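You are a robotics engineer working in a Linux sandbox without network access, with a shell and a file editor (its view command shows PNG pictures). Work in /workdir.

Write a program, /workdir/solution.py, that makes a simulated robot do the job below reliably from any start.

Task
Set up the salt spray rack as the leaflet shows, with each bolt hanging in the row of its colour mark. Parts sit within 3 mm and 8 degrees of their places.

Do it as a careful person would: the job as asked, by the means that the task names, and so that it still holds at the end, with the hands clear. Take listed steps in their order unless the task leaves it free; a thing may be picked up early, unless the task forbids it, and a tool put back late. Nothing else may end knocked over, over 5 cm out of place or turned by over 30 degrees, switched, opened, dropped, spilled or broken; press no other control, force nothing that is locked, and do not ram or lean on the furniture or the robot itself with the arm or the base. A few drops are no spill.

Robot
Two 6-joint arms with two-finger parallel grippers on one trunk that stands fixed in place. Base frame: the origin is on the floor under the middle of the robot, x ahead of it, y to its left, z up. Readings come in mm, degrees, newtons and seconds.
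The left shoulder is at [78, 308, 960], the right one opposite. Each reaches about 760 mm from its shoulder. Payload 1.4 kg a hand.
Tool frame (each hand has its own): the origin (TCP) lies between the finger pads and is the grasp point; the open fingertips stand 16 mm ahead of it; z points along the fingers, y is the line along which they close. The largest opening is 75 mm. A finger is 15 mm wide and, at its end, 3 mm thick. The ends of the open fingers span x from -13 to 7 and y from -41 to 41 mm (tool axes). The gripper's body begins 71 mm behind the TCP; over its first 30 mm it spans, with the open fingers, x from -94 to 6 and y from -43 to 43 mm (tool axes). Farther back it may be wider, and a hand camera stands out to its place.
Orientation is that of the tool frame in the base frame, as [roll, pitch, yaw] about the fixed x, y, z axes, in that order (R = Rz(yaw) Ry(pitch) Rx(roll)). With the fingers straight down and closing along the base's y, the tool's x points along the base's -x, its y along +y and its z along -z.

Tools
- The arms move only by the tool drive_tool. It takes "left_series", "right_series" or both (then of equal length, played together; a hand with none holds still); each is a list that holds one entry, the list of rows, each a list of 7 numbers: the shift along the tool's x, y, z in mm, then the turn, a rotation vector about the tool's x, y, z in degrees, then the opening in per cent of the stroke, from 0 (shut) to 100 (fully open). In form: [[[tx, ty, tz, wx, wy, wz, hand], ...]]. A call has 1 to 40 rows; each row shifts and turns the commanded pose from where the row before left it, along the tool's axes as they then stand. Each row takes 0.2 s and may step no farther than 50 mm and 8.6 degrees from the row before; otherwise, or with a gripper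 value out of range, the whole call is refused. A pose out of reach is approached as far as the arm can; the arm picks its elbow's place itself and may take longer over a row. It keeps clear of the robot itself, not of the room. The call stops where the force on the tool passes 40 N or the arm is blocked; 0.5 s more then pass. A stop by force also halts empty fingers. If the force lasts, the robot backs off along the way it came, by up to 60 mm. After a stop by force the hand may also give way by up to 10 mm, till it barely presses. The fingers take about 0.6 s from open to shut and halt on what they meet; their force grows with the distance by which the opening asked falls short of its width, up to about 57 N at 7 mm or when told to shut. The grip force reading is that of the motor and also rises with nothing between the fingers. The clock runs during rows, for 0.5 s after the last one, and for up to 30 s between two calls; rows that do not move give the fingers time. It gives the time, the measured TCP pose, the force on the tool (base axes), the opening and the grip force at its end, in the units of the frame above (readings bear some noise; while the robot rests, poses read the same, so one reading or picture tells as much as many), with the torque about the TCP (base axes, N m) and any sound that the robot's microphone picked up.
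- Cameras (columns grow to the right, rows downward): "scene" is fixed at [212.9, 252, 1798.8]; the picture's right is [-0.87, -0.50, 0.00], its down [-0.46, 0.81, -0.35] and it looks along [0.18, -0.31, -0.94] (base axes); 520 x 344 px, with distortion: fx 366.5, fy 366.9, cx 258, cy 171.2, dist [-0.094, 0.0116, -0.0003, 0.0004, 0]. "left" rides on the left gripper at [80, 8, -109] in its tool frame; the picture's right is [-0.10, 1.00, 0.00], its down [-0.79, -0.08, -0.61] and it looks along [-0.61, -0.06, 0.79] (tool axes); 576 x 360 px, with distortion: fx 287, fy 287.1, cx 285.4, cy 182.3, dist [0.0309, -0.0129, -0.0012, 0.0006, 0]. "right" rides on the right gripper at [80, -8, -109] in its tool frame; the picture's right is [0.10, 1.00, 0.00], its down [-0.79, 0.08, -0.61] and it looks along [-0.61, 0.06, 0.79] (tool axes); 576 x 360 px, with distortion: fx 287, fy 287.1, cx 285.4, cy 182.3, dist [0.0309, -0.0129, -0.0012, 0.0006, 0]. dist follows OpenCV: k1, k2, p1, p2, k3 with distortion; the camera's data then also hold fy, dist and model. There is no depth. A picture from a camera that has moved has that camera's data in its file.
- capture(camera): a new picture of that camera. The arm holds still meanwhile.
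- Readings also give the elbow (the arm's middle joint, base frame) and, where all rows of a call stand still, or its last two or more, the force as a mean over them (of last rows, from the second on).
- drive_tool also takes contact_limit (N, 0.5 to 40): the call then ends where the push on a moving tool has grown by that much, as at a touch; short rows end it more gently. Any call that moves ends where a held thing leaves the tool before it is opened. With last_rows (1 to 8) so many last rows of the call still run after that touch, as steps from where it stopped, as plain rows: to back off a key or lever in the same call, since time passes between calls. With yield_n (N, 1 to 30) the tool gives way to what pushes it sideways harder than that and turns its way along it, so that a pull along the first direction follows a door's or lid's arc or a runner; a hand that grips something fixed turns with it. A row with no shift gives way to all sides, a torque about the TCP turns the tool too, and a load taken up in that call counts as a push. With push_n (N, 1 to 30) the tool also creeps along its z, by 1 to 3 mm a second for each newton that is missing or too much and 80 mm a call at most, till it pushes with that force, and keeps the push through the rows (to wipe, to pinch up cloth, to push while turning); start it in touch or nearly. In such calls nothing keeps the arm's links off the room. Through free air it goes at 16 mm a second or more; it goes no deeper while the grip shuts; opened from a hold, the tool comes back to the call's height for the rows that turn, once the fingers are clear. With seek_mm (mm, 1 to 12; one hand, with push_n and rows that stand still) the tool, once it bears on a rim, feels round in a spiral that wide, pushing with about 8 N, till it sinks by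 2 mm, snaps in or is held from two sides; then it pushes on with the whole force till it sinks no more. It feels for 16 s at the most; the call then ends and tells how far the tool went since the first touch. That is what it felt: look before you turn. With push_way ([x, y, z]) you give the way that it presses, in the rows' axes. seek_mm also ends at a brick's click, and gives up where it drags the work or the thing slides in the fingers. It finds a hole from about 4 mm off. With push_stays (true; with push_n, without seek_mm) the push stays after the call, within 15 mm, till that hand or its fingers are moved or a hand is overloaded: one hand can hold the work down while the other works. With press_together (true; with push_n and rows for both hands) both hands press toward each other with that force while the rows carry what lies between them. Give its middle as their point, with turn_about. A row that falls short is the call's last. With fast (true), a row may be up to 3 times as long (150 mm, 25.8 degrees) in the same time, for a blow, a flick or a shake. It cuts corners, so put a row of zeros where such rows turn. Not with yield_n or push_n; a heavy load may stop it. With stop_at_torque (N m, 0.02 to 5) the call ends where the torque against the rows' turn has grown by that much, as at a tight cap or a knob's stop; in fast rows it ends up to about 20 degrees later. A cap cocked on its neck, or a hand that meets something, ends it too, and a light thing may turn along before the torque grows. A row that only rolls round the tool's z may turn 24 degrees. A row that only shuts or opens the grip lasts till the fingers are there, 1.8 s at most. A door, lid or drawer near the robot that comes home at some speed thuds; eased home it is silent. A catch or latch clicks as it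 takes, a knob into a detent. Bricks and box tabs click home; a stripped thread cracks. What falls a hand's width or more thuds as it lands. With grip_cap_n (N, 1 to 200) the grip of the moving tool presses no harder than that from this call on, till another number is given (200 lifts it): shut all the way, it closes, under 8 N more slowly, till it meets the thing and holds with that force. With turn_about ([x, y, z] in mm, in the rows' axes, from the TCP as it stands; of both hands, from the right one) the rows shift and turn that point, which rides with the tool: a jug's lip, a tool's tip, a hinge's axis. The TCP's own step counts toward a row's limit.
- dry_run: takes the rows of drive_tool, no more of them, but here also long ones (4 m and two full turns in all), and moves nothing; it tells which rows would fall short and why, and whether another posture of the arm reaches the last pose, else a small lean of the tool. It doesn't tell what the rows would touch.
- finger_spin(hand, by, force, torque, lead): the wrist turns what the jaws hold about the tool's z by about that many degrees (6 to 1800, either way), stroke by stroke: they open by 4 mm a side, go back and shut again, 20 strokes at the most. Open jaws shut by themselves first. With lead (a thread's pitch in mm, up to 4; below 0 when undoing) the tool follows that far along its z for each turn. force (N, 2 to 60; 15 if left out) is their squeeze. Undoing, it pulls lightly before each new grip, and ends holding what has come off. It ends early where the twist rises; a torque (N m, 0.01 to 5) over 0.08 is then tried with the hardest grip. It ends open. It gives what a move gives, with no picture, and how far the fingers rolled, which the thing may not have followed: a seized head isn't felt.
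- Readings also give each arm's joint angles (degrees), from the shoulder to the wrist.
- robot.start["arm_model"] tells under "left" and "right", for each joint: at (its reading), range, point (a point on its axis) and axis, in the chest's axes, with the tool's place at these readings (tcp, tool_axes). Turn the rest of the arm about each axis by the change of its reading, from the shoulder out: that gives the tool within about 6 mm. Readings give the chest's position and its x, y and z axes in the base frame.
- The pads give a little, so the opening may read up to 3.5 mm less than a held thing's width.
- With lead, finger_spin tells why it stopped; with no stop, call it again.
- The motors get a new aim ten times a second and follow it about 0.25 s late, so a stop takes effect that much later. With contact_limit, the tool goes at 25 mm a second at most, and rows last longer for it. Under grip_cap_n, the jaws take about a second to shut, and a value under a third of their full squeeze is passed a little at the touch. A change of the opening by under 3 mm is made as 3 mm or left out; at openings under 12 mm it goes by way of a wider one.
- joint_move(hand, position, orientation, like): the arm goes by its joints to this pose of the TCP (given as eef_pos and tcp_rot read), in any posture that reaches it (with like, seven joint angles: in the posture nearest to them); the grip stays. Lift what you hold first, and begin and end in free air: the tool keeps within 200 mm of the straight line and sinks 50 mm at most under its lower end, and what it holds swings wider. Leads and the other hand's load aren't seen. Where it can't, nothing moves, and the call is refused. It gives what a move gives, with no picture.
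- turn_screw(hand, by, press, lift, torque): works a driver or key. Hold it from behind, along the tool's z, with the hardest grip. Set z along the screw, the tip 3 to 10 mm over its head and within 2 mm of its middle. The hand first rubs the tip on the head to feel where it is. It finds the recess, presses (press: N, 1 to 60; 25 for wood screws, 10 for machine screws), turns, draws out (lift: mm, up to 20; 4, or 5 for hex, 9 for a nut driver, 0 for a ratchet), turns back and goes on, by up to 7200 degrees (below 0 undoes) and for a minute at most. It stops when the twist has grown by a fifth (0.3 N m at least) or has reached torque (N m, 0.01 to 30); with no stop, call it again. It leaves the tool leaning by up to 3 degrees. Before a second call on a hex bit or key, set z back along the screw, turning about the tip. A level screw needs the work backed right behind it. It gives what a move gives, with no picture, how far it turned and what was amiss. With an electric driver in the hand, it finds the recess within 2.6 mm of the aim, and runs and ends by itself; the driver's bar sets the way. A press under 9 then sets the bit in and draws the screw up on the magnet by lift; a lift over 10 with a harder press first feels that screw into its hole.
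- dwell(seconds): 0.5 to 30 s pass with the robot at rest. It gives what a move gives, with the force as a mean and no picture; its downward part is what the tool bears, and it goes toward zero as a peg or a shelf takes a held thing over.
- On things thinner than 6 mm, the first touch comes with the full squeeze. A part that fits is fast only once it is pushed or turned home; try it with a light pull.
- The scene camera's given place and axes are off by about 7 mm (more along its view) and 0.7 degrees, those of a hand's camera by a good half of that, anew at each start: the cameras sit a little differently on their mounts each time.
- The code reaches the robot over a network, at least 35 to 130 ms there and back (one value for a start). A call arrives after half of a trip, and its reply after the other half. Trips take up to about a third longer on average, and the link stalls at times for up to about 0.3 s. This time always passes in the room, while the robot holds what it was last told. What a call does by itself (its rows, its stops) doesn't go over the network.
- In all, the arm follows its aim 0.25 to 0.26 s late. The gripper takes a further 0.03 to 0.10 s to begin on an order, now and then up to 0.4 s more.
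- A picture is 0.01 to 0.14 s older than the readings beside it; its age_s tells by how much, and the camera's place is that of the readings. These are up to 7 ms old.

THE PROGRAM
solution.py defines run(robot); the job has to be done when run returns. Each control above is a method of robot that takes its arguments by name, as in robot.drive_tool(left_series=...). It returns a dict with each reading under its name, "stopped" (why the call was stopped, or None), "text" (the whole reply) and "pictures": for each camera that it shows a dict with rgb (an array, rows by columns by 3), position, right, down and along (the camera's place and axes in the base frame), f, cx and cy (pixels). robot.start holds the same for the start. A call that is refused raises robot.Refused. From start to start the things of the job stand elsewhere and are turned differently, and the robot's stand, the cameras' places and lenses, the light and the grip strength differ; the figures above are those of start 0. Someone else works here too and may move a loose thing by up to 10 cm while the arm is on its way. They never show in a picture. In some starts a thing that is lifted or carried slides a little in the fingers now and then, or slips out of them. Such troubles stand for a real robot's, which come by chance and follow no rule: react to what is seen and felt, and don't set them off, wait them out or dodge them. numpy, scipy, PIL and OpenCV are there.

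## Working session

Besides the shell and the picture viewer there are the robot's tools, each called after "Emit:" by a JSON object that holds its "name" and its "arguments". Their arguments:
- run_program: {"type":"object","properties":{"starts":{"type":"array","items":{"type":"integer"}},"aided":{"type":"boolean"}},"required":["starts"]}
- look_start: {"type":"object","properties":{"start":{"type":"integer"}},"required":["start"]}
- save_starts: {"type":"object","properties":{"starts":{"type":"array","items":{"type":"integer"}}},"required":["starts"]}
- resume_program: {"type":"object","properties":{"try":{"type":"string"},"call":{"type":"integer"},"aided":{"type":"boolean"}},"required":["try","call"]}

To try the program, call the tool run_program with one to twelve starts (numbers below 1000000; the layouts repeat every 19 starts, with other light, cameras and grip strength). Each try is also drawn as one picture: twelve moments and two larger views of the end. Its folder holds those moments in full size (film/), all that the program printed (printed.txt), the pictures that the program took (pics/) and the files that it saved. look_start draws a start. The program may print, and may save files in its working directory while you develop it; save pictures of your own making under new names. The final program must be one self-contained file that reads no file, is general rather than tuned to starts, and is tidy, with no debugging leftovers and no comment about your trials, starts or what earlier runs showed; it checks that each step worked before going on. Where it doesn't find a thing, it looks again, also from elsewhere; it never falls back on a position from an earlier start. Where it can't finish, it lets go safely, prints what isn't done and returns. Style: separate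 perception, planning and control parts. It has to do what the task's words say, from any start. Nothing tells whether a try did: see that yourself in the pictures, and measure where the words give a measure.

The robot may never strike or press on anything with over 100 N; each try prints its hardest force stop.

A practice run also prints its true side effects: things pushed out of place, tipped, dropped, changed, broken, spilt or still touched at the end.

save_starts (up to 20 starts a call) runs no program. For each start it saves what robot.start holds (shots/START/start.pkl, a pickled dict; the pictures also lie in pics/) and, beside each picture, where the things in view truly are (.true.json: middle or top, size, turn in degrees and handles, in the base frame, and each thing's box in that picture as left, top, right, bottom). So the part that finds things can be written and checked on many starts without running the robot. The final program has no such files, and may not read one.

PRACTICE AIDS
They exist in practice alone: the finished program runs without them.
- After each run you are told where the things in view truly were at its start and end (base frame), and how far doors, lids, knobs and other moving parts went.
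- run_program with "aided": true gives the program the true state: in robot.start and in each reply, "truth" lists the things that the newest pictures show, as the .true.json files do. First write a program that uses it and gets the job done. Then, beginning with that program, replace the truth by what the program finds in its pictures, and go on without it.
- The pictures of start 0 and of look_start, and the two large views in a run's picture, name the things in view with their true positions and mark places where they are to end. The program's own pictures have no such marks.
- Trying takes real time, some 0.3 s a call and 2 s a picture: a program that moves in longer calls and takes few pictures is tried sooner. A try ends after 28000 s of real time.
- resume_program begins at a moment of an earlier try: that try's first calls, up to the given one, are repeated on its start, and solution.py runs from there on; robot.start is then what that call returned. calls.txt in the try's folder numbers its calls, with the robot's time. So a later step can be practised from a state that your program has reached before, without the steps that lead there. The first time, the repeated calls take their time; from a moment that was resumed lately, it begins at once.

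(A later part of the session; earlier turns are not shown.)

```bash
cd /workdir; cat src/h_worker.py
```

```text
# ======================================================================================
# Control: one hand at work
# ======================================================================================

RESTING = information((1, 1, .25), (1, 1, 2))
SETTLED = information(.45, .7)
STEADY = information(.12, .2)


class Worker:
    """An arm with its camera: looks, takes and sets down.

    held: the part in the hand, posed in the tool frame; origin: the site from which it was taken;
    width: the opening at which it was gripped; traced: how well it last showed in that pose."""

    def __init__(self, robot, name, world):
        self.robot, self.world = robot, world
        self.arm = Arm(robot, name)
        self.tracker = self.arm.tracker
        self.camera = HandCamera(self.tracker)
        self.held = self.origin = None
        self.width = self.traced = 0.
        self.rng = np.random.default_rng(1)

    def picture(self):
        reply = self.robot.capture(camera=self.arm.name)
        self.truth = reply.get('truth')  # DEBUG
        return reply['pictures'][self.arm.name]

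    def carried(self):
        """The held part as a body in the room, in a list."""
        return [Part(self.held.kind, self.arm.pose @ self.held.pose, self.held.finish)] if self.held else []

    def calibrate(self):
        shots = []
        for opening in (FULL_OPENING, 40, 0):
            self.arm.grip(opening)
            shots.append((self.picture(), self.arm.opening))
        self.camera.calibrate(shots, self.arm.reading)

    def look(self):
        """A view with its true pose; view.placed tells whether landmarks were seen in it."""
        before = self.arm.pose  # DEBUG
        landmarks = self.world.landmarks()
        view, view.placed = self.camera.locate(self.picture(), self.arm.opening, landmarks,
                                               self.world.others(*landmarks) + self.carried())
        self.world.platform.pose = self.tracker.ends()[0]
        note('look', self, view, round(view.fit.share, 2), round(view.fit.visible), before.twist_to(self.arm.pose))  # DEBUG
        return view

    def go(self, joints, opening=None):
        """Travels to joint readings by a clear route."""
        if self.arm.kinematics.slack(joints) < 0:
            raise Trouble('a place is out of reach')
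        opening = self.arm.order if opening is None else opening
        widest = max(self.arm.opening, opening)
        load = self.held.pose(self.held.kind.skin[::4]) if self.held else None
        relief = self.world.relief()
        route = plan_route(relief, self.tracker, self.arm.joints, joints, widest, load)
        if route is None and self.arm.pose.p[2] < CEILING + 30:
            self.arm.slide([self.arm.pose.shifted(40 * UP)])
            route = plan_route(relief, self.tracker, self.arm.joints, joints, widest, load)
        if route is None:
            raise Trouble('there is no clear route')
        self.arm.travel(route, opening)

    def park(self):
        """Takes the hand up and out to its side, clear of the work and of the other arm, facing the rack."""
        joints = self.arm.kinematics.inverse(Pose(tool_turn(-35 * self.arm.side), (250, 470 * self.arm.side, 1010)))
        if abs(self.arm.joints - joints).max() > 5:
            self.go(joints)

    def survey(self, targets, limit, near=330.):
        """Views of the targets from several sides."""
        views = []
        for joints in plan_views(self.world, self.tracker, self.camera.sample, targets, limit, self.rng, near):
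            try:
                self.go(joints, 0)
            except Trouble:
                continue
            views.append(self.look())
        return [view for view in views if view.placed]

    def has_dropped(self):
        return self.arm.opening < self.width - 5.5

    def inspect(self, belief, rests_at=None):
        """Looks, and finds how the held part sits in the fingers; gives the view and whether the part has slid.

        rests_at is the height of the part's middle where something is felt to bear it."""
        if self.has_dropped():
            raise Trouble(f'the {self.held.kind.name} has slipped out')
        view = self.look()
        self.held.pose = rolled(self.held, self.arm.opening)
        if rests_at is not None:
            part = self.carried()[0]
            self.held.pose = self.arm.pose.inv() @ part.pose.shifted(np.clip(.7 * (rests_at - part.middle[2]), -2, 2) * UP)
        self.held.pose, self.traced, slid = fit_held(self.held, view, self.camera.mount, belief, self.traced)
        check_held(self)  # DEBUG
        return view, slid

    def pick(self, hop):
        """Takes a part and lifts it clear."""
        world, arm, part = self.world, self.arm, hop.part
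        relief, planned = world.relief(part), part.pose @ hop.take
        opening = roomy_opening(relief, planned, hop.opening, arm.side)
        self.go(self.tracker.readings(planned.shifted(-STAND_OFF * planned.axis)), opening)
        if not world.refit(part, [self.look()]) and not part.studied:
            world.lose(part)
            raise Trouble(f'the {part.kind.name} is not where it was')
        if (norm(planned.twist_to(part.pose @ hop.take).reshape(2, 3)) > (5, 10)).any():
            raise Trouble(f'the {part.kind.name} has moved')
        if not self.grasp(part.pose @ hop.take, hop.width, part.kind.force):
            arm.grip(opening)
            self.withdraw()
            world.lose(part)
            raise Trouble(f'the fingers missed the {part.kind.name}')
        world.parts.remove(part)
        self.held = Part(part.kind, squeezed(part.kind, arm.pose.inv() @ part.pose, hop.hold, arm.opening), part.finish)
        self.width, self.traced = arm.opening, 0.
        self.origin = Site(FLOOR, part.pose, max(way_out(relief, part) - 16, 0))
        self.inspect(RESTING, part.middle[2])
        arm.reach(arm.pose.shifted((self.origin.depth + 18) * UP), 8, 6)

    def grasp(self, tool, width, force):
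        """Comes along the open fingers to the tool's pose and shuts them; True if they hold something that wide."""
        arm, lead = self.arm, np.zeros(3)
        arm.slide([tool.shifted(-22 * tool.axis)], 6)
        for attempt in range(6):
            arm.slide([tool.shifted(lead - 14 * tool.axis), tool.shifted(lead)], 4, free=False)
            miss = tool.p - arm.pose.p
            print('    at grip', miss @ tool.R, turn_of(tool.R.T @ arm.pose.R))  # DEBUG
            if (abs(miss @ tool.R) < vec(2.4, 2.4, 2) + .4 * attempt).all():
                arm.grip(0, force)
                print('    gripped', arm.opening, arm.reply[arm.name + '_finger_force'])  # DEBUG
                return width - 6 < arm.opening < width + 4
            lead += np.clip(.7 * miss, -4, 4)
        return False

    def withdraw(self):
        self.arm.slide([self.arm.pose.shifted(-STAND_OFF * self.arm.pose.axis)], 8)

    def put(self, site):
        """Sets the held part down at a site, lets go and draws back."""
        world, arm = self.world, self.arm
        relief = world.relief()
        self.inspect(SETTLED)
        for _ in range(3):
            cost, spin = plan_put(relief, self.tracker, self.held, arm.opening, site)
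            if cost >= CROWDED:
                raise Trouble(f'the hand does not fit where the {self.held.kind.name} is to go')
            above = (site.pose @ spin).shifted((site.depth + 24) * UP) @ self.held.pose.inv()
            self.go(self.tracker.readings(above))
            arm.slide([above.shifted(-14 * UP)], 4)
            view, slid = self.inspect(STEADY)
            if not slid:
                break
        carrier = Body(site.carrier.shape, site.carrier.pose)
        if site.depth and site.carrier is not FLOOR:
            world.refit(carrier, [view], (1, 1, .3), (.05, .05, .3), self.carried())
        self.insert(carrier.pose @ site.local @ spin, site)
        self.release(site)

    def height_over(self, seat):
        """How far the held part still has to sink to a seat."""
        skin = self.held.kind.skin
        return ((self.arm.pose @ self.held.pose)(skin) - seat(skin))[:, 2].mean()

    def lower(self, aim, seat, start, floor):
        """Lowers the held part over its aim, from a height over the seat toward the floor, a little at a time.
        Gives the height at which it came to rest."""
        heights, height = [start + 9, max(start - 8, floor - 1)], np.inf
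        for _ in range(10):
            self.arm.slide([aim.shifted(rise * UP) @ self.held.pose.inv() for rise in heights], 3.5, free=False)
            before, height = height, self.height_over(seat)
            print('    lower', round(heights[-1], 1), seat.twist_to(self.arm.pose @ self.held.pose), self.arm.reply[self.arm.name + '_wrist_force'])  # DEBUG
            if height < floor + 1.5 or before - height < 1.2 and (height - heights[-1] > 10 or height < floor + 4):
                break
            heights = [min(max(height - 13, floor - 1), heights[-1] - 4)]
        return height

    def insert(self, seat, site):
        """Brings the held part down to a seat, or as far as the fingers have room. Where it meets the rim of
        its hole or its pin, it is checked for a slide, lifted, aimed anew and lowered again, in widening circles."""
        floor = release_height(self.world.relief(), seat @ self.held.pose.inv(), self.arm.opening, self.arm.side)
        lead = np.zeros(6)
        print('    hover', round(floor, 1), seat.twist_to(self.arm.pose @ self.held.pose))  # DEBUG
        for attempt in range(16 if site.depth else 2):
            trial = np.append(circle(np.clip(.35 * (attempt - 2), 0, 2.5), 0, 1, phase=137 * attempt), np.zeros(3))
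            height = self.lower(seat.moved(lead + trial), seat, site.depth, floor)
            if height < floor + 4 + (attempt > 3) * site.slide / 2 + 3 * (not site.depth):
                return
            self.traced = 1. if attempt else self.traced
            if 1.5 < abs(height - site.depth) < 13:
                self.inspect(RESTING, seat(self.held.kind.middle)[2] + site.depth)
            else:
                self.inspect(STEADY)
            error = seat.twist_to(self.arm.pose @ self.held.pose) - trial
            print('      seen', attempt, error + trial)  # DEBUG
            lead -= np.clip(error * vec(.6, .6, 0, .3, .3, .5), -3, 3)
        if self.world.missing():
            self.world.hints.append(seat(self.held.kind.middle))
        raise Trouble(f'the {self.held.kind.name} does not go into its place')

    def release(self, site):
        """Lets go, draws back along the fingers and checks that the part stands at the site."""
        world, arm = self.world, self.arm
        part = Part(self.held.kind, site.lands or site.pose, self.held.finish)
        arm.grip(roomy_opening(world.relief(), arm.pose, arm.opening + RELEASE_PLAY + 2, arm.side))
        self.held = None
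        world.parts.append(part)
        self.withdraw()
        if not world.refit(part, [self.look()], (1.5, 1.5, 1) if site.depth else (4, 4, 1), (1.5, 1.5, 6)):
            world.lose(part)
            raise Trouble(f'the {part.kind.name} does not show where it was set down')
        print('    placed', np.array(site.error(part)))  # DEBUG

    def recover(self):
        """After trouble: sets down what the hand still holds, or notes where it has left the hand."""
        world, arm, tried = self.world, self.arm, []
        while self.held:
            arm.play([arm.command] * 4)
            part, relief, foot = self.carried()[0], world.relief(), arm.kinematics.foot
            options = [(5, self.origin)] + stations(world, relief, part, foot) + drop_places(world, relief, part, foot)
            options = [(price + plan_put(relief, self.tracker, self.held, arm.opening, site)[0], site)
                       for price, site in options if all(norm(site.pose.p - other.pose.p) > 1 for other in tried)]
            cost, site = min(options, key=lambda option: option[0], default=(CROWDED, None))
            if self.has_dropped() or cost >= CROWDED or len(tried) > 3:
                arm.grip(arm.opening + RELEASE_PLAY)
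                self.held = None
                world.hints.append(part.middle)
                return
            tried.append(site)
            try:
                arm.reach(arm.pose.shifted(way_out(relief, part) * UP), 8, 6)
                self.put(site)
            except Trouble as trouble:
                print(trouble)
```

```bash
cd /workdir; cat src/i_job.py; cat src/e_scene.py
```

```text
# ======================================================================================
# The job
# ======================================================================================

class Step:
    """One part of the rack: its kind and finish, and where it belongs in the base's frame."""

    def __init__(self, name, kind, place, depth, slide=0., finish=None, rests_on=None):
        self.name, self.kind, self.place, self.depth, self.slide = name, kind, place, depth, slide
        self.finish, self.rests_on = finish, rests_on
        self.tries = self.failures = 0

    def suits(self, part):
        return part.kind is self.kind and part.finish == self.finish

    def nominal(self, world):
        return Site(world.base, Pose(None, self.place), self.depth, self.slide)

    def part(self, world):
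        """The part that sits in this step's place, if any; the margin for its turn shrinks as tries run out."""
        limits = (2.8, 4.5 if self.tries < 5 else 6.5)
        return next((part for part in world.parts if self.suits(part)
                     and (np.array(self.nominal(world).error(part)) < limits).all()), None)

    def site(self, world):
        """The place, tied to the part that carries it."""
        site, carrier = self.nominal(world), self.rests_on and self.rests_on.part(world)
        if carrier is None:
            return site
        seat = self.rests_on.nominal(world).pose
        spins = carrier.pose @ carrier.kind.alike
        carrier.pose = spins[norm(turn_of(spins.R @ seat.R.T)).argmin()]
        return Site(carrier, seat.inv() @ site.pose, self.depth, self.slide)


def leaflet_steps(rows):
    """The steps in the leaflet's order; rows tells the row that is marked for each finish."""
    deck = Step('the deck', DECK, (0, DECK_Y, DECK_Z), 10)
    tube = Step('the collector tube', TUBE, (*SOCKET, BASE_Z - 11), 11)
    return [*(Step('a nut', NUT, (x, y, BASE_Z), 20, 6) for x, y in PINS),
            *(Step('a post', POST, (x, y, BASE_Z - 10), 10) for x, y in POST_HOLES), deck,
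            *(Step(f'a {finish} bolt', BOLT, (x, DECK_Y + rows[finish], DECK_Z - 42.3), 50, 8, finish, deck)
              for finish in FINISHES for x in (34, -34)),
            tube, Step('the funnel', FUNNEL, (*SOCKET, 830.5), 11, rests_on=tube)]


class Job:
    """Finds the things, and brings them to their places one after the other."""

    TRIES = 14

    def __init__(self, robot, board):
        self.world = World(board)
        self.workers = [Worker(robot, name, self.world) for name in ('left', 'right')]
        self.steps = []
        self.rng = np.random.default_rng(2)

    def take_turn(self, worker):
        """Gives the work place to one arm."""
        for other in self.workers:
            if other is not worker:
                other.park()
        return worker

    def survey(self, worker, area, limit, near=330.):
        """Views of an area (x0, x1, y0, y1 in the board's frame)."""
        targets = self.world.board(grid(*area, 0, 30).reshape(-1, 3))
        targets[:, 2] = np.clip(15 - self.world.relief().gap(targets), 775, 850)
        return self.take_turn(worker).survey(targets, limit, near)

    def berths(self):
        """Parts, posed in all the holes and seats in which one may have come to sit."""
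        seats = [(kind, (*hole, BOARD_Z)) for kind in (BOLT, POST) for hole in BLOCK_HOLES]
        seats += [(POST, (*seat, BOARD_Z + 2)) for seat in POST_SEATS]
        seats += [(DECK, DECK_SEAT), (TUBE, (*TUBE_SEAT, BOARD_Z)), (FUNNEL, (*FUNNEL_SEAT, BOARD_Z))]
        return ([Part(step.kind, step.site(self.world).pose) for step in self.steps]
                + [Part(kind, self.world.board @ Pose(None, place)) for kind, place in seats])

    def digest(self, views, hints):
        """Checks the known parts against the views and looks for the missing ones; keeps so many new hints."""
        world = self.world
        roofed = any(step.kind is DECK and step.part(world) for step in self.steps)
        world.audit(views, [part for part in world.parts if not (roofed and part.kind is POST)])
        doubts = world.discover(views, self.berths())
        world.hints = world.hints + doubts[:hints] if world.missing() else []

    def look_around(self):
        left, right = self.workers
        for worker in self.workers:
            worker.park()
            worker.calibrate()
        views, rows = [], None
        for _ in range(3):
            views += self.survey(left, (-100, 160, -100, 380), 4) + self.survey(right, (-190, 190, -520, -40), 8)
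            self.digest(views, 2)
            rows = self.world.read_marks(views)
            if rows and self.world.leaflet:
                break
        if not rows:
            raise Trouble('the colour marks do not show')
        self.steps = leaflet_steps(rows)

    def search(self):
        """Looks closely at the first hint or, if there is none, all over the table."""
        left, right = self.workers
        if self.world.hints:
            x, y, _ = self.world.board.inv()(self.world.hints.pop(0))
            self.digest(self.survey(left if y > 60 else right, (x - 105, x + 105, y - 105, y + 105), 5, 260), 0)
        else:
            self.digest(self.survey(left, (-220, 200, -40, 560), 6) + self.survey(right, (-220, 200, -580, 40), 10), 2)

    def plan(self, step, parts, loose):
        """The next carry for a step: of one of these parts or, if none can be gripped, of a loose neighbour."""
        def whim(count):
            return self.rng.uniform(0, min(4 * step.failures, 12), count)

        trackers = [worker.tracker for worker in self.workers]
        neighbours = [other for other in loose if other.kind is not DECK
                      and any(0 < norm(other.middle - part.middle) < 90 for part in parts)]
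        for choice, goal in ((parts, step.site(self.world)), (neighbours, None)):
            hops = [hop for hop in (plan_hop(self.world, trackers, part, goal, whim) for part in choice) if hop]
            if hops:
                return min(hops, key=lambda hop: hop.cost)
        raise Trouble(f'there is no way to grip {step.name}')

    def work_on(self, step):
        """One search or one carry toward getting a step done."""
        world = self.world
        placed = [other.part(world) for other in self.steps]
        loose = [part for part in world.parts if part not in placed]
        parts = [part for part in loose if step.suits(part)]
        if world.hints or not parts:
            return self.search()
        hop = self.plan(step, parts, loose)
        worker = self.take_turn(next(worker for worker in self.workers if worker.tracker is hop.tracker))
        try:
            worker.pick(hop)
            worker.put(hop.site)
        finally:
            worker.recover()

    def undone(self):
        return [step for step in self.steps if step.part(self.world) is None]

    def build(self):
        """Works on the first step that is not done, till all are."""
        while self.undone():
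            step = self.undone()[0]
            step.tries += 1
            if step.tries > self.TRIES:
                raise Trouble(f'too many tries for {step.name}')
            print('STEP', step.name, step.place, 'try', step.tries)  # DEBUG
            if step.failures > 6: raise Trouble('debug cap')  # DEBUG
            try:
                self.work_on(step)
            except Trouble as trouble:
                print(f'{step.name}: {trouble}')
                step.failures += 1

    def run(self):
        try:
            self.look_around()
            for _ in range(3):
                self.build()
                self.digest(self.survey(self.workers[1], (-60, 60, -130, 130), 4, 240), 0)
                if not self.undone():
                    break
        except Trouble as trouble:
            print('Giving up:', trouble)
        for worker in self.workers:
            try:
                worker.park()
            except Trouble as trouble:
                print(f'The {worker.arm.name} hand is not parked: {trouble}')
        for step in self.undone():
            print('Not done:', step.name)
        print('The rack is set up.' if self.steps and not self.undone() else 'The rack is not finished.')


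def run(robot):
    """Finds the board, in the scene's picture or else in new ones, and does the job."""
    remember_truth(robot)  # DEBUG
    board = find_board(View(robot.start['pictures']['scene']))
    for camera in ('scene', 'right', 'left'):
        board = board or find_board(View(robot.capture(camera=camera)['pictures'][camera]))
    if board is None:
        print('The rack is not begun: its board does not show.')
    else:
        Job(robot, board).run()


# ======================================================================================
# Perception: what is known of the work place
# ======================================================================================

FLOOR = Body(None, Pose())


class Site:
    """A place for a part on a carrier body.

    depth: how far the part goes in; slide: how far above its seat it may be let go;
    lands: the pose in which it comes to rest, if it is let go leaning."""

    def __init__(self, carrier, local, depth=0., slide=0., lands=None):
        self.carrier, self.local, self.depth, self.slide, self.lands = carrier, local, depth, slide, lands

    @property
    def pose(self):
        return self.carrier.pose @ self.local

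    def error(self, part):
        """How far the part is from sitting here, in mm and in degrees."""
        poses = part.pose @ part.kind.alike
        turns = norm(turn_of(poses.R @ self.pose.R.T)) if part.kind.period else angle(poses.axis, self.pose.axis)
        return norm(part.middle - self.pose(part.kind.middle)), turns.min()


class World:
    """The fixtures and all parts that are not in a hand.

    lost: parts that did not show where they were thought to be; hints: places to search first."""

    def __init__(self, board):
        self.board = board
        self.fixtures = [Body(shape(), board) for shape in (table_shape, board_shape, base_shape)]
        _, self.block, self.base = self.fixtures
        self.platform = Body(PLATFORM, Pose())
        self.leaflet = self.cloth = None
        self.lost, self.hints = [], []
        self.parts = [Part(POST, board @ Pose(None, (x, y, BOARD_Z + 2))) for x, y in POST_SEATS]
        self.parts.append(Part(DECK, board @ Pose(None, DECK_SEAT)))

    @property
    def busy(self):
        """Leaflet and cloth; till the leaflet is found, the whole strip in which it may stand counts."""
        leaflet = self.leaflet or Body(leaflet_shape(390), self.board @ Pose(None, (LEAFLET_X - 15, 0, 0)))
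        return [leaflet] + ([self.cloth] if self.cloth else [])

    def landmarks(self):
        """What a hand's camera finds its place by."""
        return self.fixtures + [part for part in self.parts if part.kind is DECK]

    def others(self, *without):
        return self.busy + [part for part in self.parts if part not in without]

    def relief(self, *without):
        return Relief(self.fixtures + [self.platform] + self.others(*without) + self.lost)

    def refit(self, body, views, shift=(1.5, 1.5, .5), turn=(1, 1, 6), screens=(), least=.34):
        """Fits a body anew: True if it shows where it was thought to be, None if it is out of sight."""
        screens = [other for other in (*self.fixtures, *self.others(body), *screens)
                   if other.shape is not body.shape or other.pose is not body.pose]
        belief = information(shift, turn)
        fit = fit_body(body.shape, body.pose, views, belief, screens)
        if fit.visible < 15:
            return None
        if fit.traced < .5:
            fit = max([fit] + [fit_body(body.shape, start, views, belief, screens, prior=body.pose)
                               for start in scatter(body.pose, np.linalg.inv(belief), 9)[1:]],
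                      key=lambda option: option.traced)
        print('    refit', body.kind.name if isinstance(body, Part) else 'base', round(fit.traced, 2), round(fit.visible), body.pose.twist_to(fit.pose))  # DEBUG
        if fit.traced > least:
            body.pose = fit.pose
        return fit.traced > least

    def lose(self, part):
        if part in self.parts:
            self.parts.remove(part)
        self.lost.append(part)
        self.hints.append(part.middle)

    def audit(self, views, parts):
        """Checks these parts against the views that were taken near them."""
        for part in parts:
            near = [view for view in views if norm(view.pose.p - part.middle) < 420 and view.sees(part.middle)]
            if len(near) > 1 and self.refit(part, near, (1.5, 1.5, .5), (1, 1, 3)) is False:
                self.lose(part)

    def missing(self):
        """The kinds of the parts whose place is not known."""
        known = [part.kind for part in self.parts]
        return [kind for kind in KINDS for _ in range(kind.count - known.count(kind))]

    def discover(self, views, berths=()):
        """Searches the views for the missing parts: where they were, in the berths (parts posed where
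        one may be stuck), then anywhere. Gives the places that need a closer look."""
        self.leaflet = self.leaflet or find_leaflet(views, self.board)
        self.cloth = self.cloth or find_cloth(views, self.board, self.fixtures)
        for guess in (*self.lost, *berths):
            if (guess.kind in self.missing() and all(norm(guess.middle - part.middle) > 12 for part in self.parts)
                    and self.refit(guess, views, (2, 2, 1), (2, 2, 20), least=.4)):
                guess.studied = True
                self.adopt([guess], views)
        if not self.missing():
            return []
        ground = Relief(self.fixtures + self.busy[:1] + [part for part in self.parts if part.kind is DECK])
        found, doubts = find_parts(views, self.missing(), self.fixtures + self.parts, self.busy, ground)
        for part in found:
            part.pose = levelled(part, ground)
        self.adopt(found, views)
        return doubts

    def adopt(self, found, views):
        """Takes in parts that were found; each bolt gets one of the finishes that are missing."""
        screens = self.fixtures + self.others() + found
        tones = [(part, tone(views, part, self.board, screens)) for part in found if part.kind is BOLT]
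        tones = [(part, seen) for part, seen in tones if seen is not None]
        known = [part.finish for part in self.parts]
        open_ = [finish for finish in FINISHES for _ in range(2 - known.count(finish))]
        finishes = sort_by_tone([seen for _, seen in tones], open_, BOLT_TONES)
        for index, finish in finishes.items():
            tones[index][0].finish = finish
        self.parts += [part for part in found if part.kind is not BOLT] + [tones[index][0] for index in finishes]
        self.lost = [part for part in self.lost if part not in self.parts and part.kind in self.missing()]
        for part in found: print('  found', part.kind.name, part.finish, part.middle, part.pose.axis)  # DEBUG

    def read_marks(self, views):
        """The row that is marked for each finish; None unless all three marks show."""
        marks = [Body(Shape().box(MARK_X - 7, MARK_X + 7, DECK_Y + row - 15, DECK_Y + row + 15, BASE_Z - .1, BASE_Z),
                      self.board) for row in ROWS]
        tones = [tone(views, mark, self.board, self.fixtures + self.others()) for mark in marks]
        if any(seen is None for seen in tones):
            return None
        return {finish: ROWS[index] for index, finish in sort_by_tone(tones, FINISHES, MARK_TONES).items()}
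```

```bash
cd /workdir; cat src/d_world.py src/g_arm.py src/f_plan.py
```

```text
# ======================================================================================
# Perception: where the fixtures and the hands are
# ======================================================================================

class Trouble(Exception):
    """Something that keeps a step from being done as planned."""


def find_board(view):
    """The board's pose from the scene picture: bare wood with grey plates, on the blue table."""
    cell = 6.
    xs, ys = np.meshgrid(np.arange(-100, 1100, cell), np.arange(-900, 900, cell), indexing='ij')
    pixels = view.project(np.dstack([xs, ys, np.full_like(xs, BOARD_Z)]))
    colour = view.lookup(view.rgb, pixels).astype(np.float32)
    seen = view.lookup(view.free, pixels)
    warmth = (colour[..., 0] - colour[..., 2]) / (colour[..., 0] + colour[..., 2] + 60)
    warmth = (np.clip(warmth - np.median(warmth[seen]), -.15, .15) * seen).astype(np.float32)
    us, vs = np.meshgrid(np.arange(-45, 46) * cell, np.arange(-85, 86) * cell, indexing='ij')
    best = (-1, None)
    for yaw in np.arange(-30, 31, 2.):
        x, y, _ = np.moveaxis(np.dstack([us, vs, 0 * us]) @ rot([0, 0, yaw]), -1, 0)
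        pattern = np.where((abs(x) < 130) & (abs(y) < 400), 1., -1. * ((abs(x) < 190) & (abs(y) < 450)))
        pattern[(abs(x) < 60) & (abs(y) < 140) | (abs(x - DECK_SEAT[0]) < 56) & (abs(y - DECK_SEAT[1]) < 87)] = -.5
        _, score, _, (j, i) = cv2.minMaxLoc(cv2.matchTemplate(warmth, pattern.astype(np.float32), cv2.TM_CCORR_NORMED))
        if score > best[0]:
            best = (score, Pose(rot([0, 0, yaw]), (xs[i + 45, 0], ys[0, j + 85], 0)))
    return best[1] if best[0] > .35 else None


class HandTracker:
    """Learns from pictures how a hand's true pose differs from what its motors read (a Kalman filter).

    State: joint offsets, joint play, a drifting rest, sag of three joints, tool offset, foot offset."""

    DRIFT = vec(.07, .1, .1, .12, .1, .12)
    PLAY = .15
    SPREAD = np.concatenate([[.8, .8, 1.2, 2., 2.5, 2.5], [PLAY] * 6, DRIFT, [1., 1., 1.5],
                             [4, 4, 4, .8, .8, .8], [16, 16, 4, .3, .3, 1.2]])

    def __init__(self, kinematics):
        self.kinematics = kinematics
        self.state = np.zeros(len(self.SPREAD))
        self.covariance = np.diag(self.SPREAD ** 2)
        self.joints, self.lean = None, np.zeros(6)

    def follow(self, joints, lean):
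        """Takes a new reading; lean tells to which side each joint was last driven."""
        if self.joints is not None:
            keep = np.ones(len(self.state))
            keep[12:18] = np.exp(-norm(joints - self.joints) / 25)
            self.state *= keep
            self.covariance = self.covariance * np.outer(keep, keep) + np.diag((1 - keep ** 2) * self.SPREAD ** 2)
        self.joints, self.lean = joints, lean

    def _levers(self, joints):
        tool, elbow, wrist = self.kinematics.links(joints)
        hand, foot = tool(vec(-HAND_ASIDE, 0, -100)), self.kinematics.foot
        reach = [norm((point - foot)[..., :2]) for point in (hand, elbow, wrist)]
        levers = np.zeros(np.shape(joints))
        levers[..., 1:4] = np.stack([reach[0] - 400, reach[0] - reach[1] - 250, reach[0] - reach[2]], -1) / 300
        return levers

    def _bend(self, joints):
        return (self.state[:6] + self.state[6:12] * self.lean + self.state[12:18]
                + np.pad(self.state[18:21], (1, 2)) * self._levers(joints))

    def ends(self):
        """The offsets of the arm's foot and of its tool."""
        return Pose().moved(self.state[27:], self.kinematics.foot), Pose().moved(self.state[21:27])

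    def pose(self, joints=None):
        """The true pose of the tool at these readings (the present ones if left out)."""
        joints = self.joints if joints is None else joints
        foot, tool = self.ends()
        return foot @ self.kinematics.forward(joints + self._bend(joints)) @ tool

    def readings(self, pose):
        """The joint readings at which the tool truly has this pose (or these poses)."""
        foot, tool = self.ends()
        joints = self.kinematics.inverse(foot.inv() @ pose @ tool.inv())
        return joints - self._bend(joints - self._bend(joints))

    def _sensitivity(self):
        jacobian, pose = self.kinematics.jacobian(self.joints), self.pose()
        foot = np.eye(6)
        foot[:3, 3:] = -np.radians(skew(pose.p - self.kinematics.foot))
        return np.hstack([jacobian, jacobian * self.lean, jacobian, (jacobian * self._levers(self.joints))[:, 1:4],
                          np.kron(np.eye(2), pose.R), foot])

    def spread(self):
        """Covariance of the present pose, as a twist."""
        sensitivity = self._sensitivity()
        return sensitivity @ self.covariance @ sensitivity.T + np.diag([.02] * 3 + [.001] * 3)

    def learn(self, fit):
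        """Takes in a pose that was fitted to a picture; a surprising one makes the filter less sure of itself."""
        surprise = self.pose().twist_to(fit.pose)
        if surprise @ np.linalg.solve(self.spread(), surprise) > 60:
            self.covariance = self.covariance + np.diag(self.SPREAD ** 2) / 25
        spread = self.spread()
        gain = self.covariance @ self._sensitivity().T @ np.linalg.inv(spread)
        after = np.linalg.inv(np.linalg.inv(spread) + fit.information / 3)
        for _ in range(2):
            self.state = self.state + gain @ self.pose().twist_to(fit.pose)
        self.covariance = self.covariance - gain @ (spread - after) @ gain.T


class HandCamera:
    """The camera on a hand: finds its mount from the fingers, and its pose from the fixtures."""

    def __init__(self, tracker):
        self.tracker, self.mount, self.sample = tracker, None, None

    def calibrate(self, shots, reading):
        """shots are (picture, opening) pairs taken with the tool's pose read as reading."""
        views = [View(picture) for picture, _ in shots]
        nominal = Pose((reading.inv() @ views[0].pose).R, (80, 8 * self.tracker.kinematics.side, -109))
        hands = [hand_shape(opening) for _, opening in shots]
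        belief = information(4, .4)
        self.mount = fit_carrier([(view, hand.points, hand.tangents) for view, hand in zip(views, hands)], Pose(),
                                 nominal, belief, scatter(nominal, np.linalg.inv(belief), 16), (4, 3, 2, 2)).pose
        self.sample = views[-1]
        self.sample.free &= ~self.sample.cover([Body(hands[-1], Pose())], 3)

    def locate(self, picture, opening, landmarks, screens):
        """The view with its true pose and without the hand's pixels, and whether the landmarks bear that pose out."""
        view = View(picture)
        view.pose = self.mount
        view.free &= ~view.cover([Body(hand_shape(opening), Pose())], 3)
        prior, spread = self.tracker.pose(), self.tracker.spread()
        doubt = np.sqrt(np.trace(spread[:3, :3])) + 5 * np.sqrt(np.trace(spread[3:, 3:]))
        best = None
        for widen, count in ((1, 1), (9, 40)) if doubt < 6 else ((1, 40), (2, 160)):
            starts = scatter(prior, widen * spread, count)
            for reaches in ((6, 4, 3), (2, 2)):
                view.pose = starts[0] @ self.mount
                fit = fit_carrier([(view, *visible_edges(view, landmarks, screens))], self.mount, prior,
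                                  np.linalg.inv(widen * spread), starts, reaches)
                starts = [fit.pose]
            if best is None or fit.matched > 1.08 * best.matched + 10:
                best = fit
            if best.share > .55:
                break
        view.fit = best  # DEBUG
        placed = best.share > .35 and best.matched > 20
        if placed:
            self.tracker.learn(best)
        view.pose = self.tracker.pose() @ self.mount
        return view, placed


PAD_GIVE = .8


def squeezed(kind, pose, hold, opening):
    """A part's pose in the tool frame after the fingers have shut on it: drawn to their middle,
    and turned toward its hold as far as their opening tells."""
    turns = rot(np.linspace(1, 0, 9)[:, None] * turn_of(align(pose.R @ hold.R[:, 1], vec(0, 1, 0)))) @ pose.R
    point = hold(vec(0, 0, 9))
    poses = Pose(turns, pose(point) * [1, 0, 1] - turns @ point)
    x, y, z = np.moveaxis(poses(kind.skin), -1, 0)
    pinched = np.where((z < FINGER_TIP + 1) & (x < 7) & (x > finger_back(z) - 1), y, 0)
    return poses[(abs(np.ptp(pinched, axis=1) - opening - PAD_GIVE) + np.linspace(0, 1, 9)).argmin()]


def rolled(part, opening):
    """A held part's pose; a hexagon that leaves the fingers at this opening has rolled onto its flats."""
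    if part.kind.period != 60 or abs(opening + PAD_GIVE - 24) > 1.5:
        return part.pose
    spin = np.degrees(np.arctan2(part.pose.R[1, 0], part.pose.R[1, 1]))
    return part.pose @ Pose(rot(-((spin + 30) % 60 - 30) * UP))


def fit_held(held, view, mount, belief, before):
    """A held part's pose in the tool frame, the share of its edges that is traced there, and whether it has slid.

    belief is the information matrix of its pose so far, before the share traced so far. A slide counts
    where it shows plainly, or where the old pose no longer fits as it did."""
    tool = view.pose @ mount.inv()
    part = tool @ held.pose
    grip = Pose(part.R, tool(vec(0, 0, 9)))
    offset, loose = grip.inv() @ part, information((3, .6, 3), (1, 8, 2), tool.R)
    kept = fit_body(held.shape, grip, [view], belief, offset=offset)
    starts = scatter(grip, np.linalg.inv(loose), 1 if kept.traced > max(.55, before - .07) else 14)
    if kept.traced < .35:
        loose = information((4, 1, 4), (8, 20, 8), tool.R)
        starts += scatter(grip, np.linalg.inv(loose), 20)
        starts += [grip.moved(np.append(np.zeros(3), swing * tool.R[:, 1])) for swing in range(-96, 97, 8)]
    moved = max((fit_body(held.shape, start, [view], loose, prior=grip, offset=offset) for start in starts),
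                key=lambda fit: fit.traced * min(fit.visible / (.9 * kept.visible + 1), 1))
    pixels = [view.project((fit.pose @ offset)(held.kind.skin)) for fit in (kept, moved)]
    slid = (moved.traced > max(kept.traced + (.06 if kept.traced < before - .07 else .15), .4)
            and norm(pixels[1] - pixels[0]).mean() > 1.2)
    print('    inspect', 'SLID' * int(slid), round(kept.traced, 2), round(moved.traced, 2), round(kept.visible), round(norm(pixels[1] - pixels[0]).mean(), 1), held.pose.twist_to(tool.inv() @ kept.pose @ offset), held.pose.twist_to(tool.inv() @ moved.pose @ offset))  # DEBUG
    fit = moved if slid else kept
    return tool.inv() @ fit.pose @ offset if fit.traced > .3 else held.pose, fit.traced, slid


# ======================================================================================
# Control: one arm
# ======================================================================================

class Arm:
    """Drives one arm by joint readings, with its joints' friction and sag allowed for."""

    def __init__(self, robot, name):
        self.robot, self.name = robot, name
        self.side = 1 if name == 'left' else -1
        self.kinematics = Kinematics(self.side)
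        self.tracker = HandTracker(self.kinematics)
        self.lean, self.order = np.zeros(6), FULL_OPENING
        self._read(robot.start)
        self.command = self.joints

    def _read(self, reply):
        self.reply = reply  # DEBUG
        turn = Rotation.from_euler('xyz', reply[self.name + '_tcp_rot'], degrees=True).as_matrix()
        self.reading = Pose(turn, reply[self.name + '_eef_pos'])
        self.joints = self.kinematics.inverse(self.reading)
        if np.isnan(self.joints).any():
            self.joints = np.delete(reply[self.name + '_joint angles'], 2)
        self.opening = reply[self.name + '_opening']
        self.tracker.follow(self.joints, self.lean)

    @property
    def pose(self):
        """The true pose of the tool."""
        return self.tracker.pose()

    def play(self, commands, opening=None, **options):
        """Sends joint commands as rows, one after the other."""
        if opening is not None:
            self.order = float(np.clip(opening, 0, FULL_OPENING))
        rows, last = [], self.kinematics.forward(self.command)
        for command in commands:
            twist = last.twist_to(self.kinematics.forward(command))
            count = 1 + int(max(norm(twist[:3]) / 48, norm(twist[3:]) / 8.3))
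            for _ in range(count):
                rows.append([float(v) for v in (*(twist.reshape(2, 3) @ last.R / count).ravel(),
                                                self.order / FULL_OPENING * 100)])
                last = last.moved(twist / count)
        for first in range(0, len(rows), 40):
            reply = self.robot.drive_tool(**{self.name + '_series': [rows[first:first + 40]]}, **options)
            self._read(reply)
            if reply['stopped']:
                self.command = self.joints
                raise Trouble(f"a move was stopped: {reply['stopped']}")
        self.command = commands[-1]

    def friction(self, joints):
        """How far each joint trails its command; the shoulder trails more the farther out the hand is."""
        reach = norm((self.kinematics.forward(joints).p - self.kinematics.foot)[:2])
        return vec(.3, .3 + reach / 600, .5, .55, .5, .4)

    def trace(self, path, opening=None, free=True):
        """Follows joint readings row by row, leading each joint by its friction.

        Where the path ends in free air, what it falls short by is allowed for in the next moves."""
        commands, at, driven = [], self.joints, np.zeros(6)
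        for goal in path:
            moving = abs(goal - at) > .08
            driven, at = np.where(moving, np.sign(goal - at), driven), np.where(moving, goal, at)
            commands.append(goal + driven * self.friction(goal))
        self.lean = np.where(driven, driven, self.lean)
        self.play(commands + commands[-1:], opening)
        miss = norm(self.reading.p - self.kinematics.forward(path[-1]).p)
        log_trace(self, path, driven, free)  # DEBUG
        if free:
            self.command = self.command + (self.joints - path[-1]) * max(.5, 1 - 4 / max(miss, 1))

    def travel(self, waypoints, opening, speed=36.):
        """Follows straight joint lines at an eased pace (speed in mm a row)."""
        dense = np.vstack([joint_line(a, b, .5) for a, b in zip(waypoints, waypoints[1:])])
        tool = self.kinematics.forward(dense)
        turning = np.maximum(angle(tool.axis[1:], tool.axis[:-1]), angle(tool.R[1:, :, 0], tool.R[:-1, :, 0]))
        length = np.append(0, np.cumsum(np.maximum(norm(np.diff(tool.p, axis=0)), 5 * turning) + 1e-6))
        count = 2 + int(length[-1] / speed)
        pace = np.minimum(1, np.minimum(np.arange(count) + 1, count - np.arange(count)) / 2.5)
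        marks = np.cumsum(pace) / pace.sum() * length[-1]
        self.trace(np.column_stack([np.interp(marks, length, column) for column in dense.T]), opening)

    def slide(self, poses, step=10., free=True):
        """Moves the tool along straight lines through true poses (step in mm a row)."""
        path = []
        for start, goal in zip([self.pose, *poses], poses):
            twist = start.twist_to(goal)
            shares = np.linspace(0, 1, 2 + int(max(norm(twist[:3]), 4 * norm(twist[3:])) / step))[1:]
            path += [self.tracker.readings(start.moved(share * twist)) for share in shares]
        if not np.isfinite(path).all():
            raise Trouble('a place is out of reach')
        self.trace(path, free=free)

    def reach(self, goal, step=10., within=3.):
        """Slides to a pose in free air, and again till it is there."""
        for _ in range(4):
            self.slide([goal], step)
            print('    reach', self.pose.twist_to(goal))  # DEBUG
            if norm(self.pose.p - goal.p) < within:
                break

    def grip(self, opening, force=200):
        """Opens or shuts the fingers, pressing with that force at the most."""
        self.play([self.command] * 2, opening, grip_cap_n=force)


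# ======================================================================================
# Planning: clearance and routes
# ======================================================================================

CROWDED = 1000.
CEILING = 850.
GAPS = (((2, .5), (4, 1.5), (8, 2)), ((2, 2), (6, 5), (12, 8)), ((6, 5), (12, 11), (22, 20)))


def crowding(relief, tool, opening, side):
    """A cost for hand poses: nothing in free space, a little near things, CROWDED in collision."""
    cost = np.zeros(len(tool.p))
    for group, levels in enumerate(GAPS):
        open_ = np.flatnonzero(cost < CROWDED)
        placed = tool[open_](hand_probes(opening[open_] if np.ndim(opening) else opening, side, [group]))
        for (aside, below), price in zip(levels[::-1], (1., 4., CROWDED)):
            near = (relief.gap(placed, aside) < below).any(1)
            open_, placed = open_[near], placed[near]
            cost[open_] += price
    return cost


def arm_is_clear(relief, kinematics, joints):
    """Whether wrist and forearm keep well clear at these joint angles."""
    tool, elbow, wrist = kinematics.links(joints)
    housing = tool(vec(-HAND_ASIDE, 0, -HAND))
    out = unit((wrist - kinematics.foot) * [1, 1, 0])
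    points = np.stack([housing, housing + 45 * out, wrist, (wrist + housing) / 2 + 45 * out, (wrist + elbow) / 2], -2)
    return (relief.gap(points, 44) > 45).all(-1)


def joint_line(a, b, step):
    return np.linspace(a, b, 2 + int(np.abs(b - a).max() / step))


def plan_route(relief, tracker, start, goal, opening, load=None):
    """Joint waypoints from start to goal that keep clear and travel above the loose things."""
    kinematics = tracker.kinematics
    outline = np.vstack([hand_probes(opening, kinematics.side)[::3]] + ([] if load is None else [load]))

    def price(a, b):
        joints = joint_line(a, b, 1.5)
        tool = tracker.pose(joints)
        points = tool(outline)
        cost = crowding(relief, tool, opening, kinematics.side) + CROWDED * ~arm_is_clear(relief, kinematics, joints)
        if load is not None:
            held = tool(load)
            cost += CROWDED * (relief.gap(held, 2) < 1).any(1) + 4 * (relief.gap(held, 12) < 12).any(1)
        travel = np.diff(points, axis=0)
        low = np.clip((CEILING - points[1:, :, 2]) / 20, 0, 2)
        return (norm(travel).max(1).sum() / 100 + (low * norm(travel[..., :2])).max(1).sum() / 15
                + cost[1:-1].sum() * (1 if cost[1:-1].max(initial=0) >= CROWDED else .3))

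    def stops(joints):
        pose = tracker.pose(joints)
        inward = unit((kinematics.foot - pose.p) * [1, 1, 0])
        shifts = [rise * UP + back * inward for rise in (30, 65, 100, 140) for back in (0, .8 * rise)]
        found = tracker.readings(pose.shifted(np.array(shifts)))
        return [(joints, 0.)] + [(q, price(joints, q)) for q in found[kinematics.slack(found) > 1]]

    best = (price(start, goal), [start, goal])
    if best[0] > 1 + norm(tracker.pose(start).p - tracker.pose(goal).p) / 70:
        pairs = sorted(((ca + cb, a, b) for a, ca in stops(start) for b, cb in stops(goal)), key=lambda pair: pair[0])
        for ends, a, b in pairs:
            if ends + 1 < best[0]:
                middle = (a + b) / 2
                high = vec(middle[0], 10, 80, 65, 90, middle[5])
                best = min(best, (ends + price(a, b), [start, a, b, goal]), key=lambda option: option[0])
                if best[0] >= CROWDED / 20:
                    best = min(best, (ends + price(a, high) + price(high, b), [start, a, high, b, goal]),
                               key=lambda option: option[0])
    return best[1] if best[0] < CROWDED else None
```

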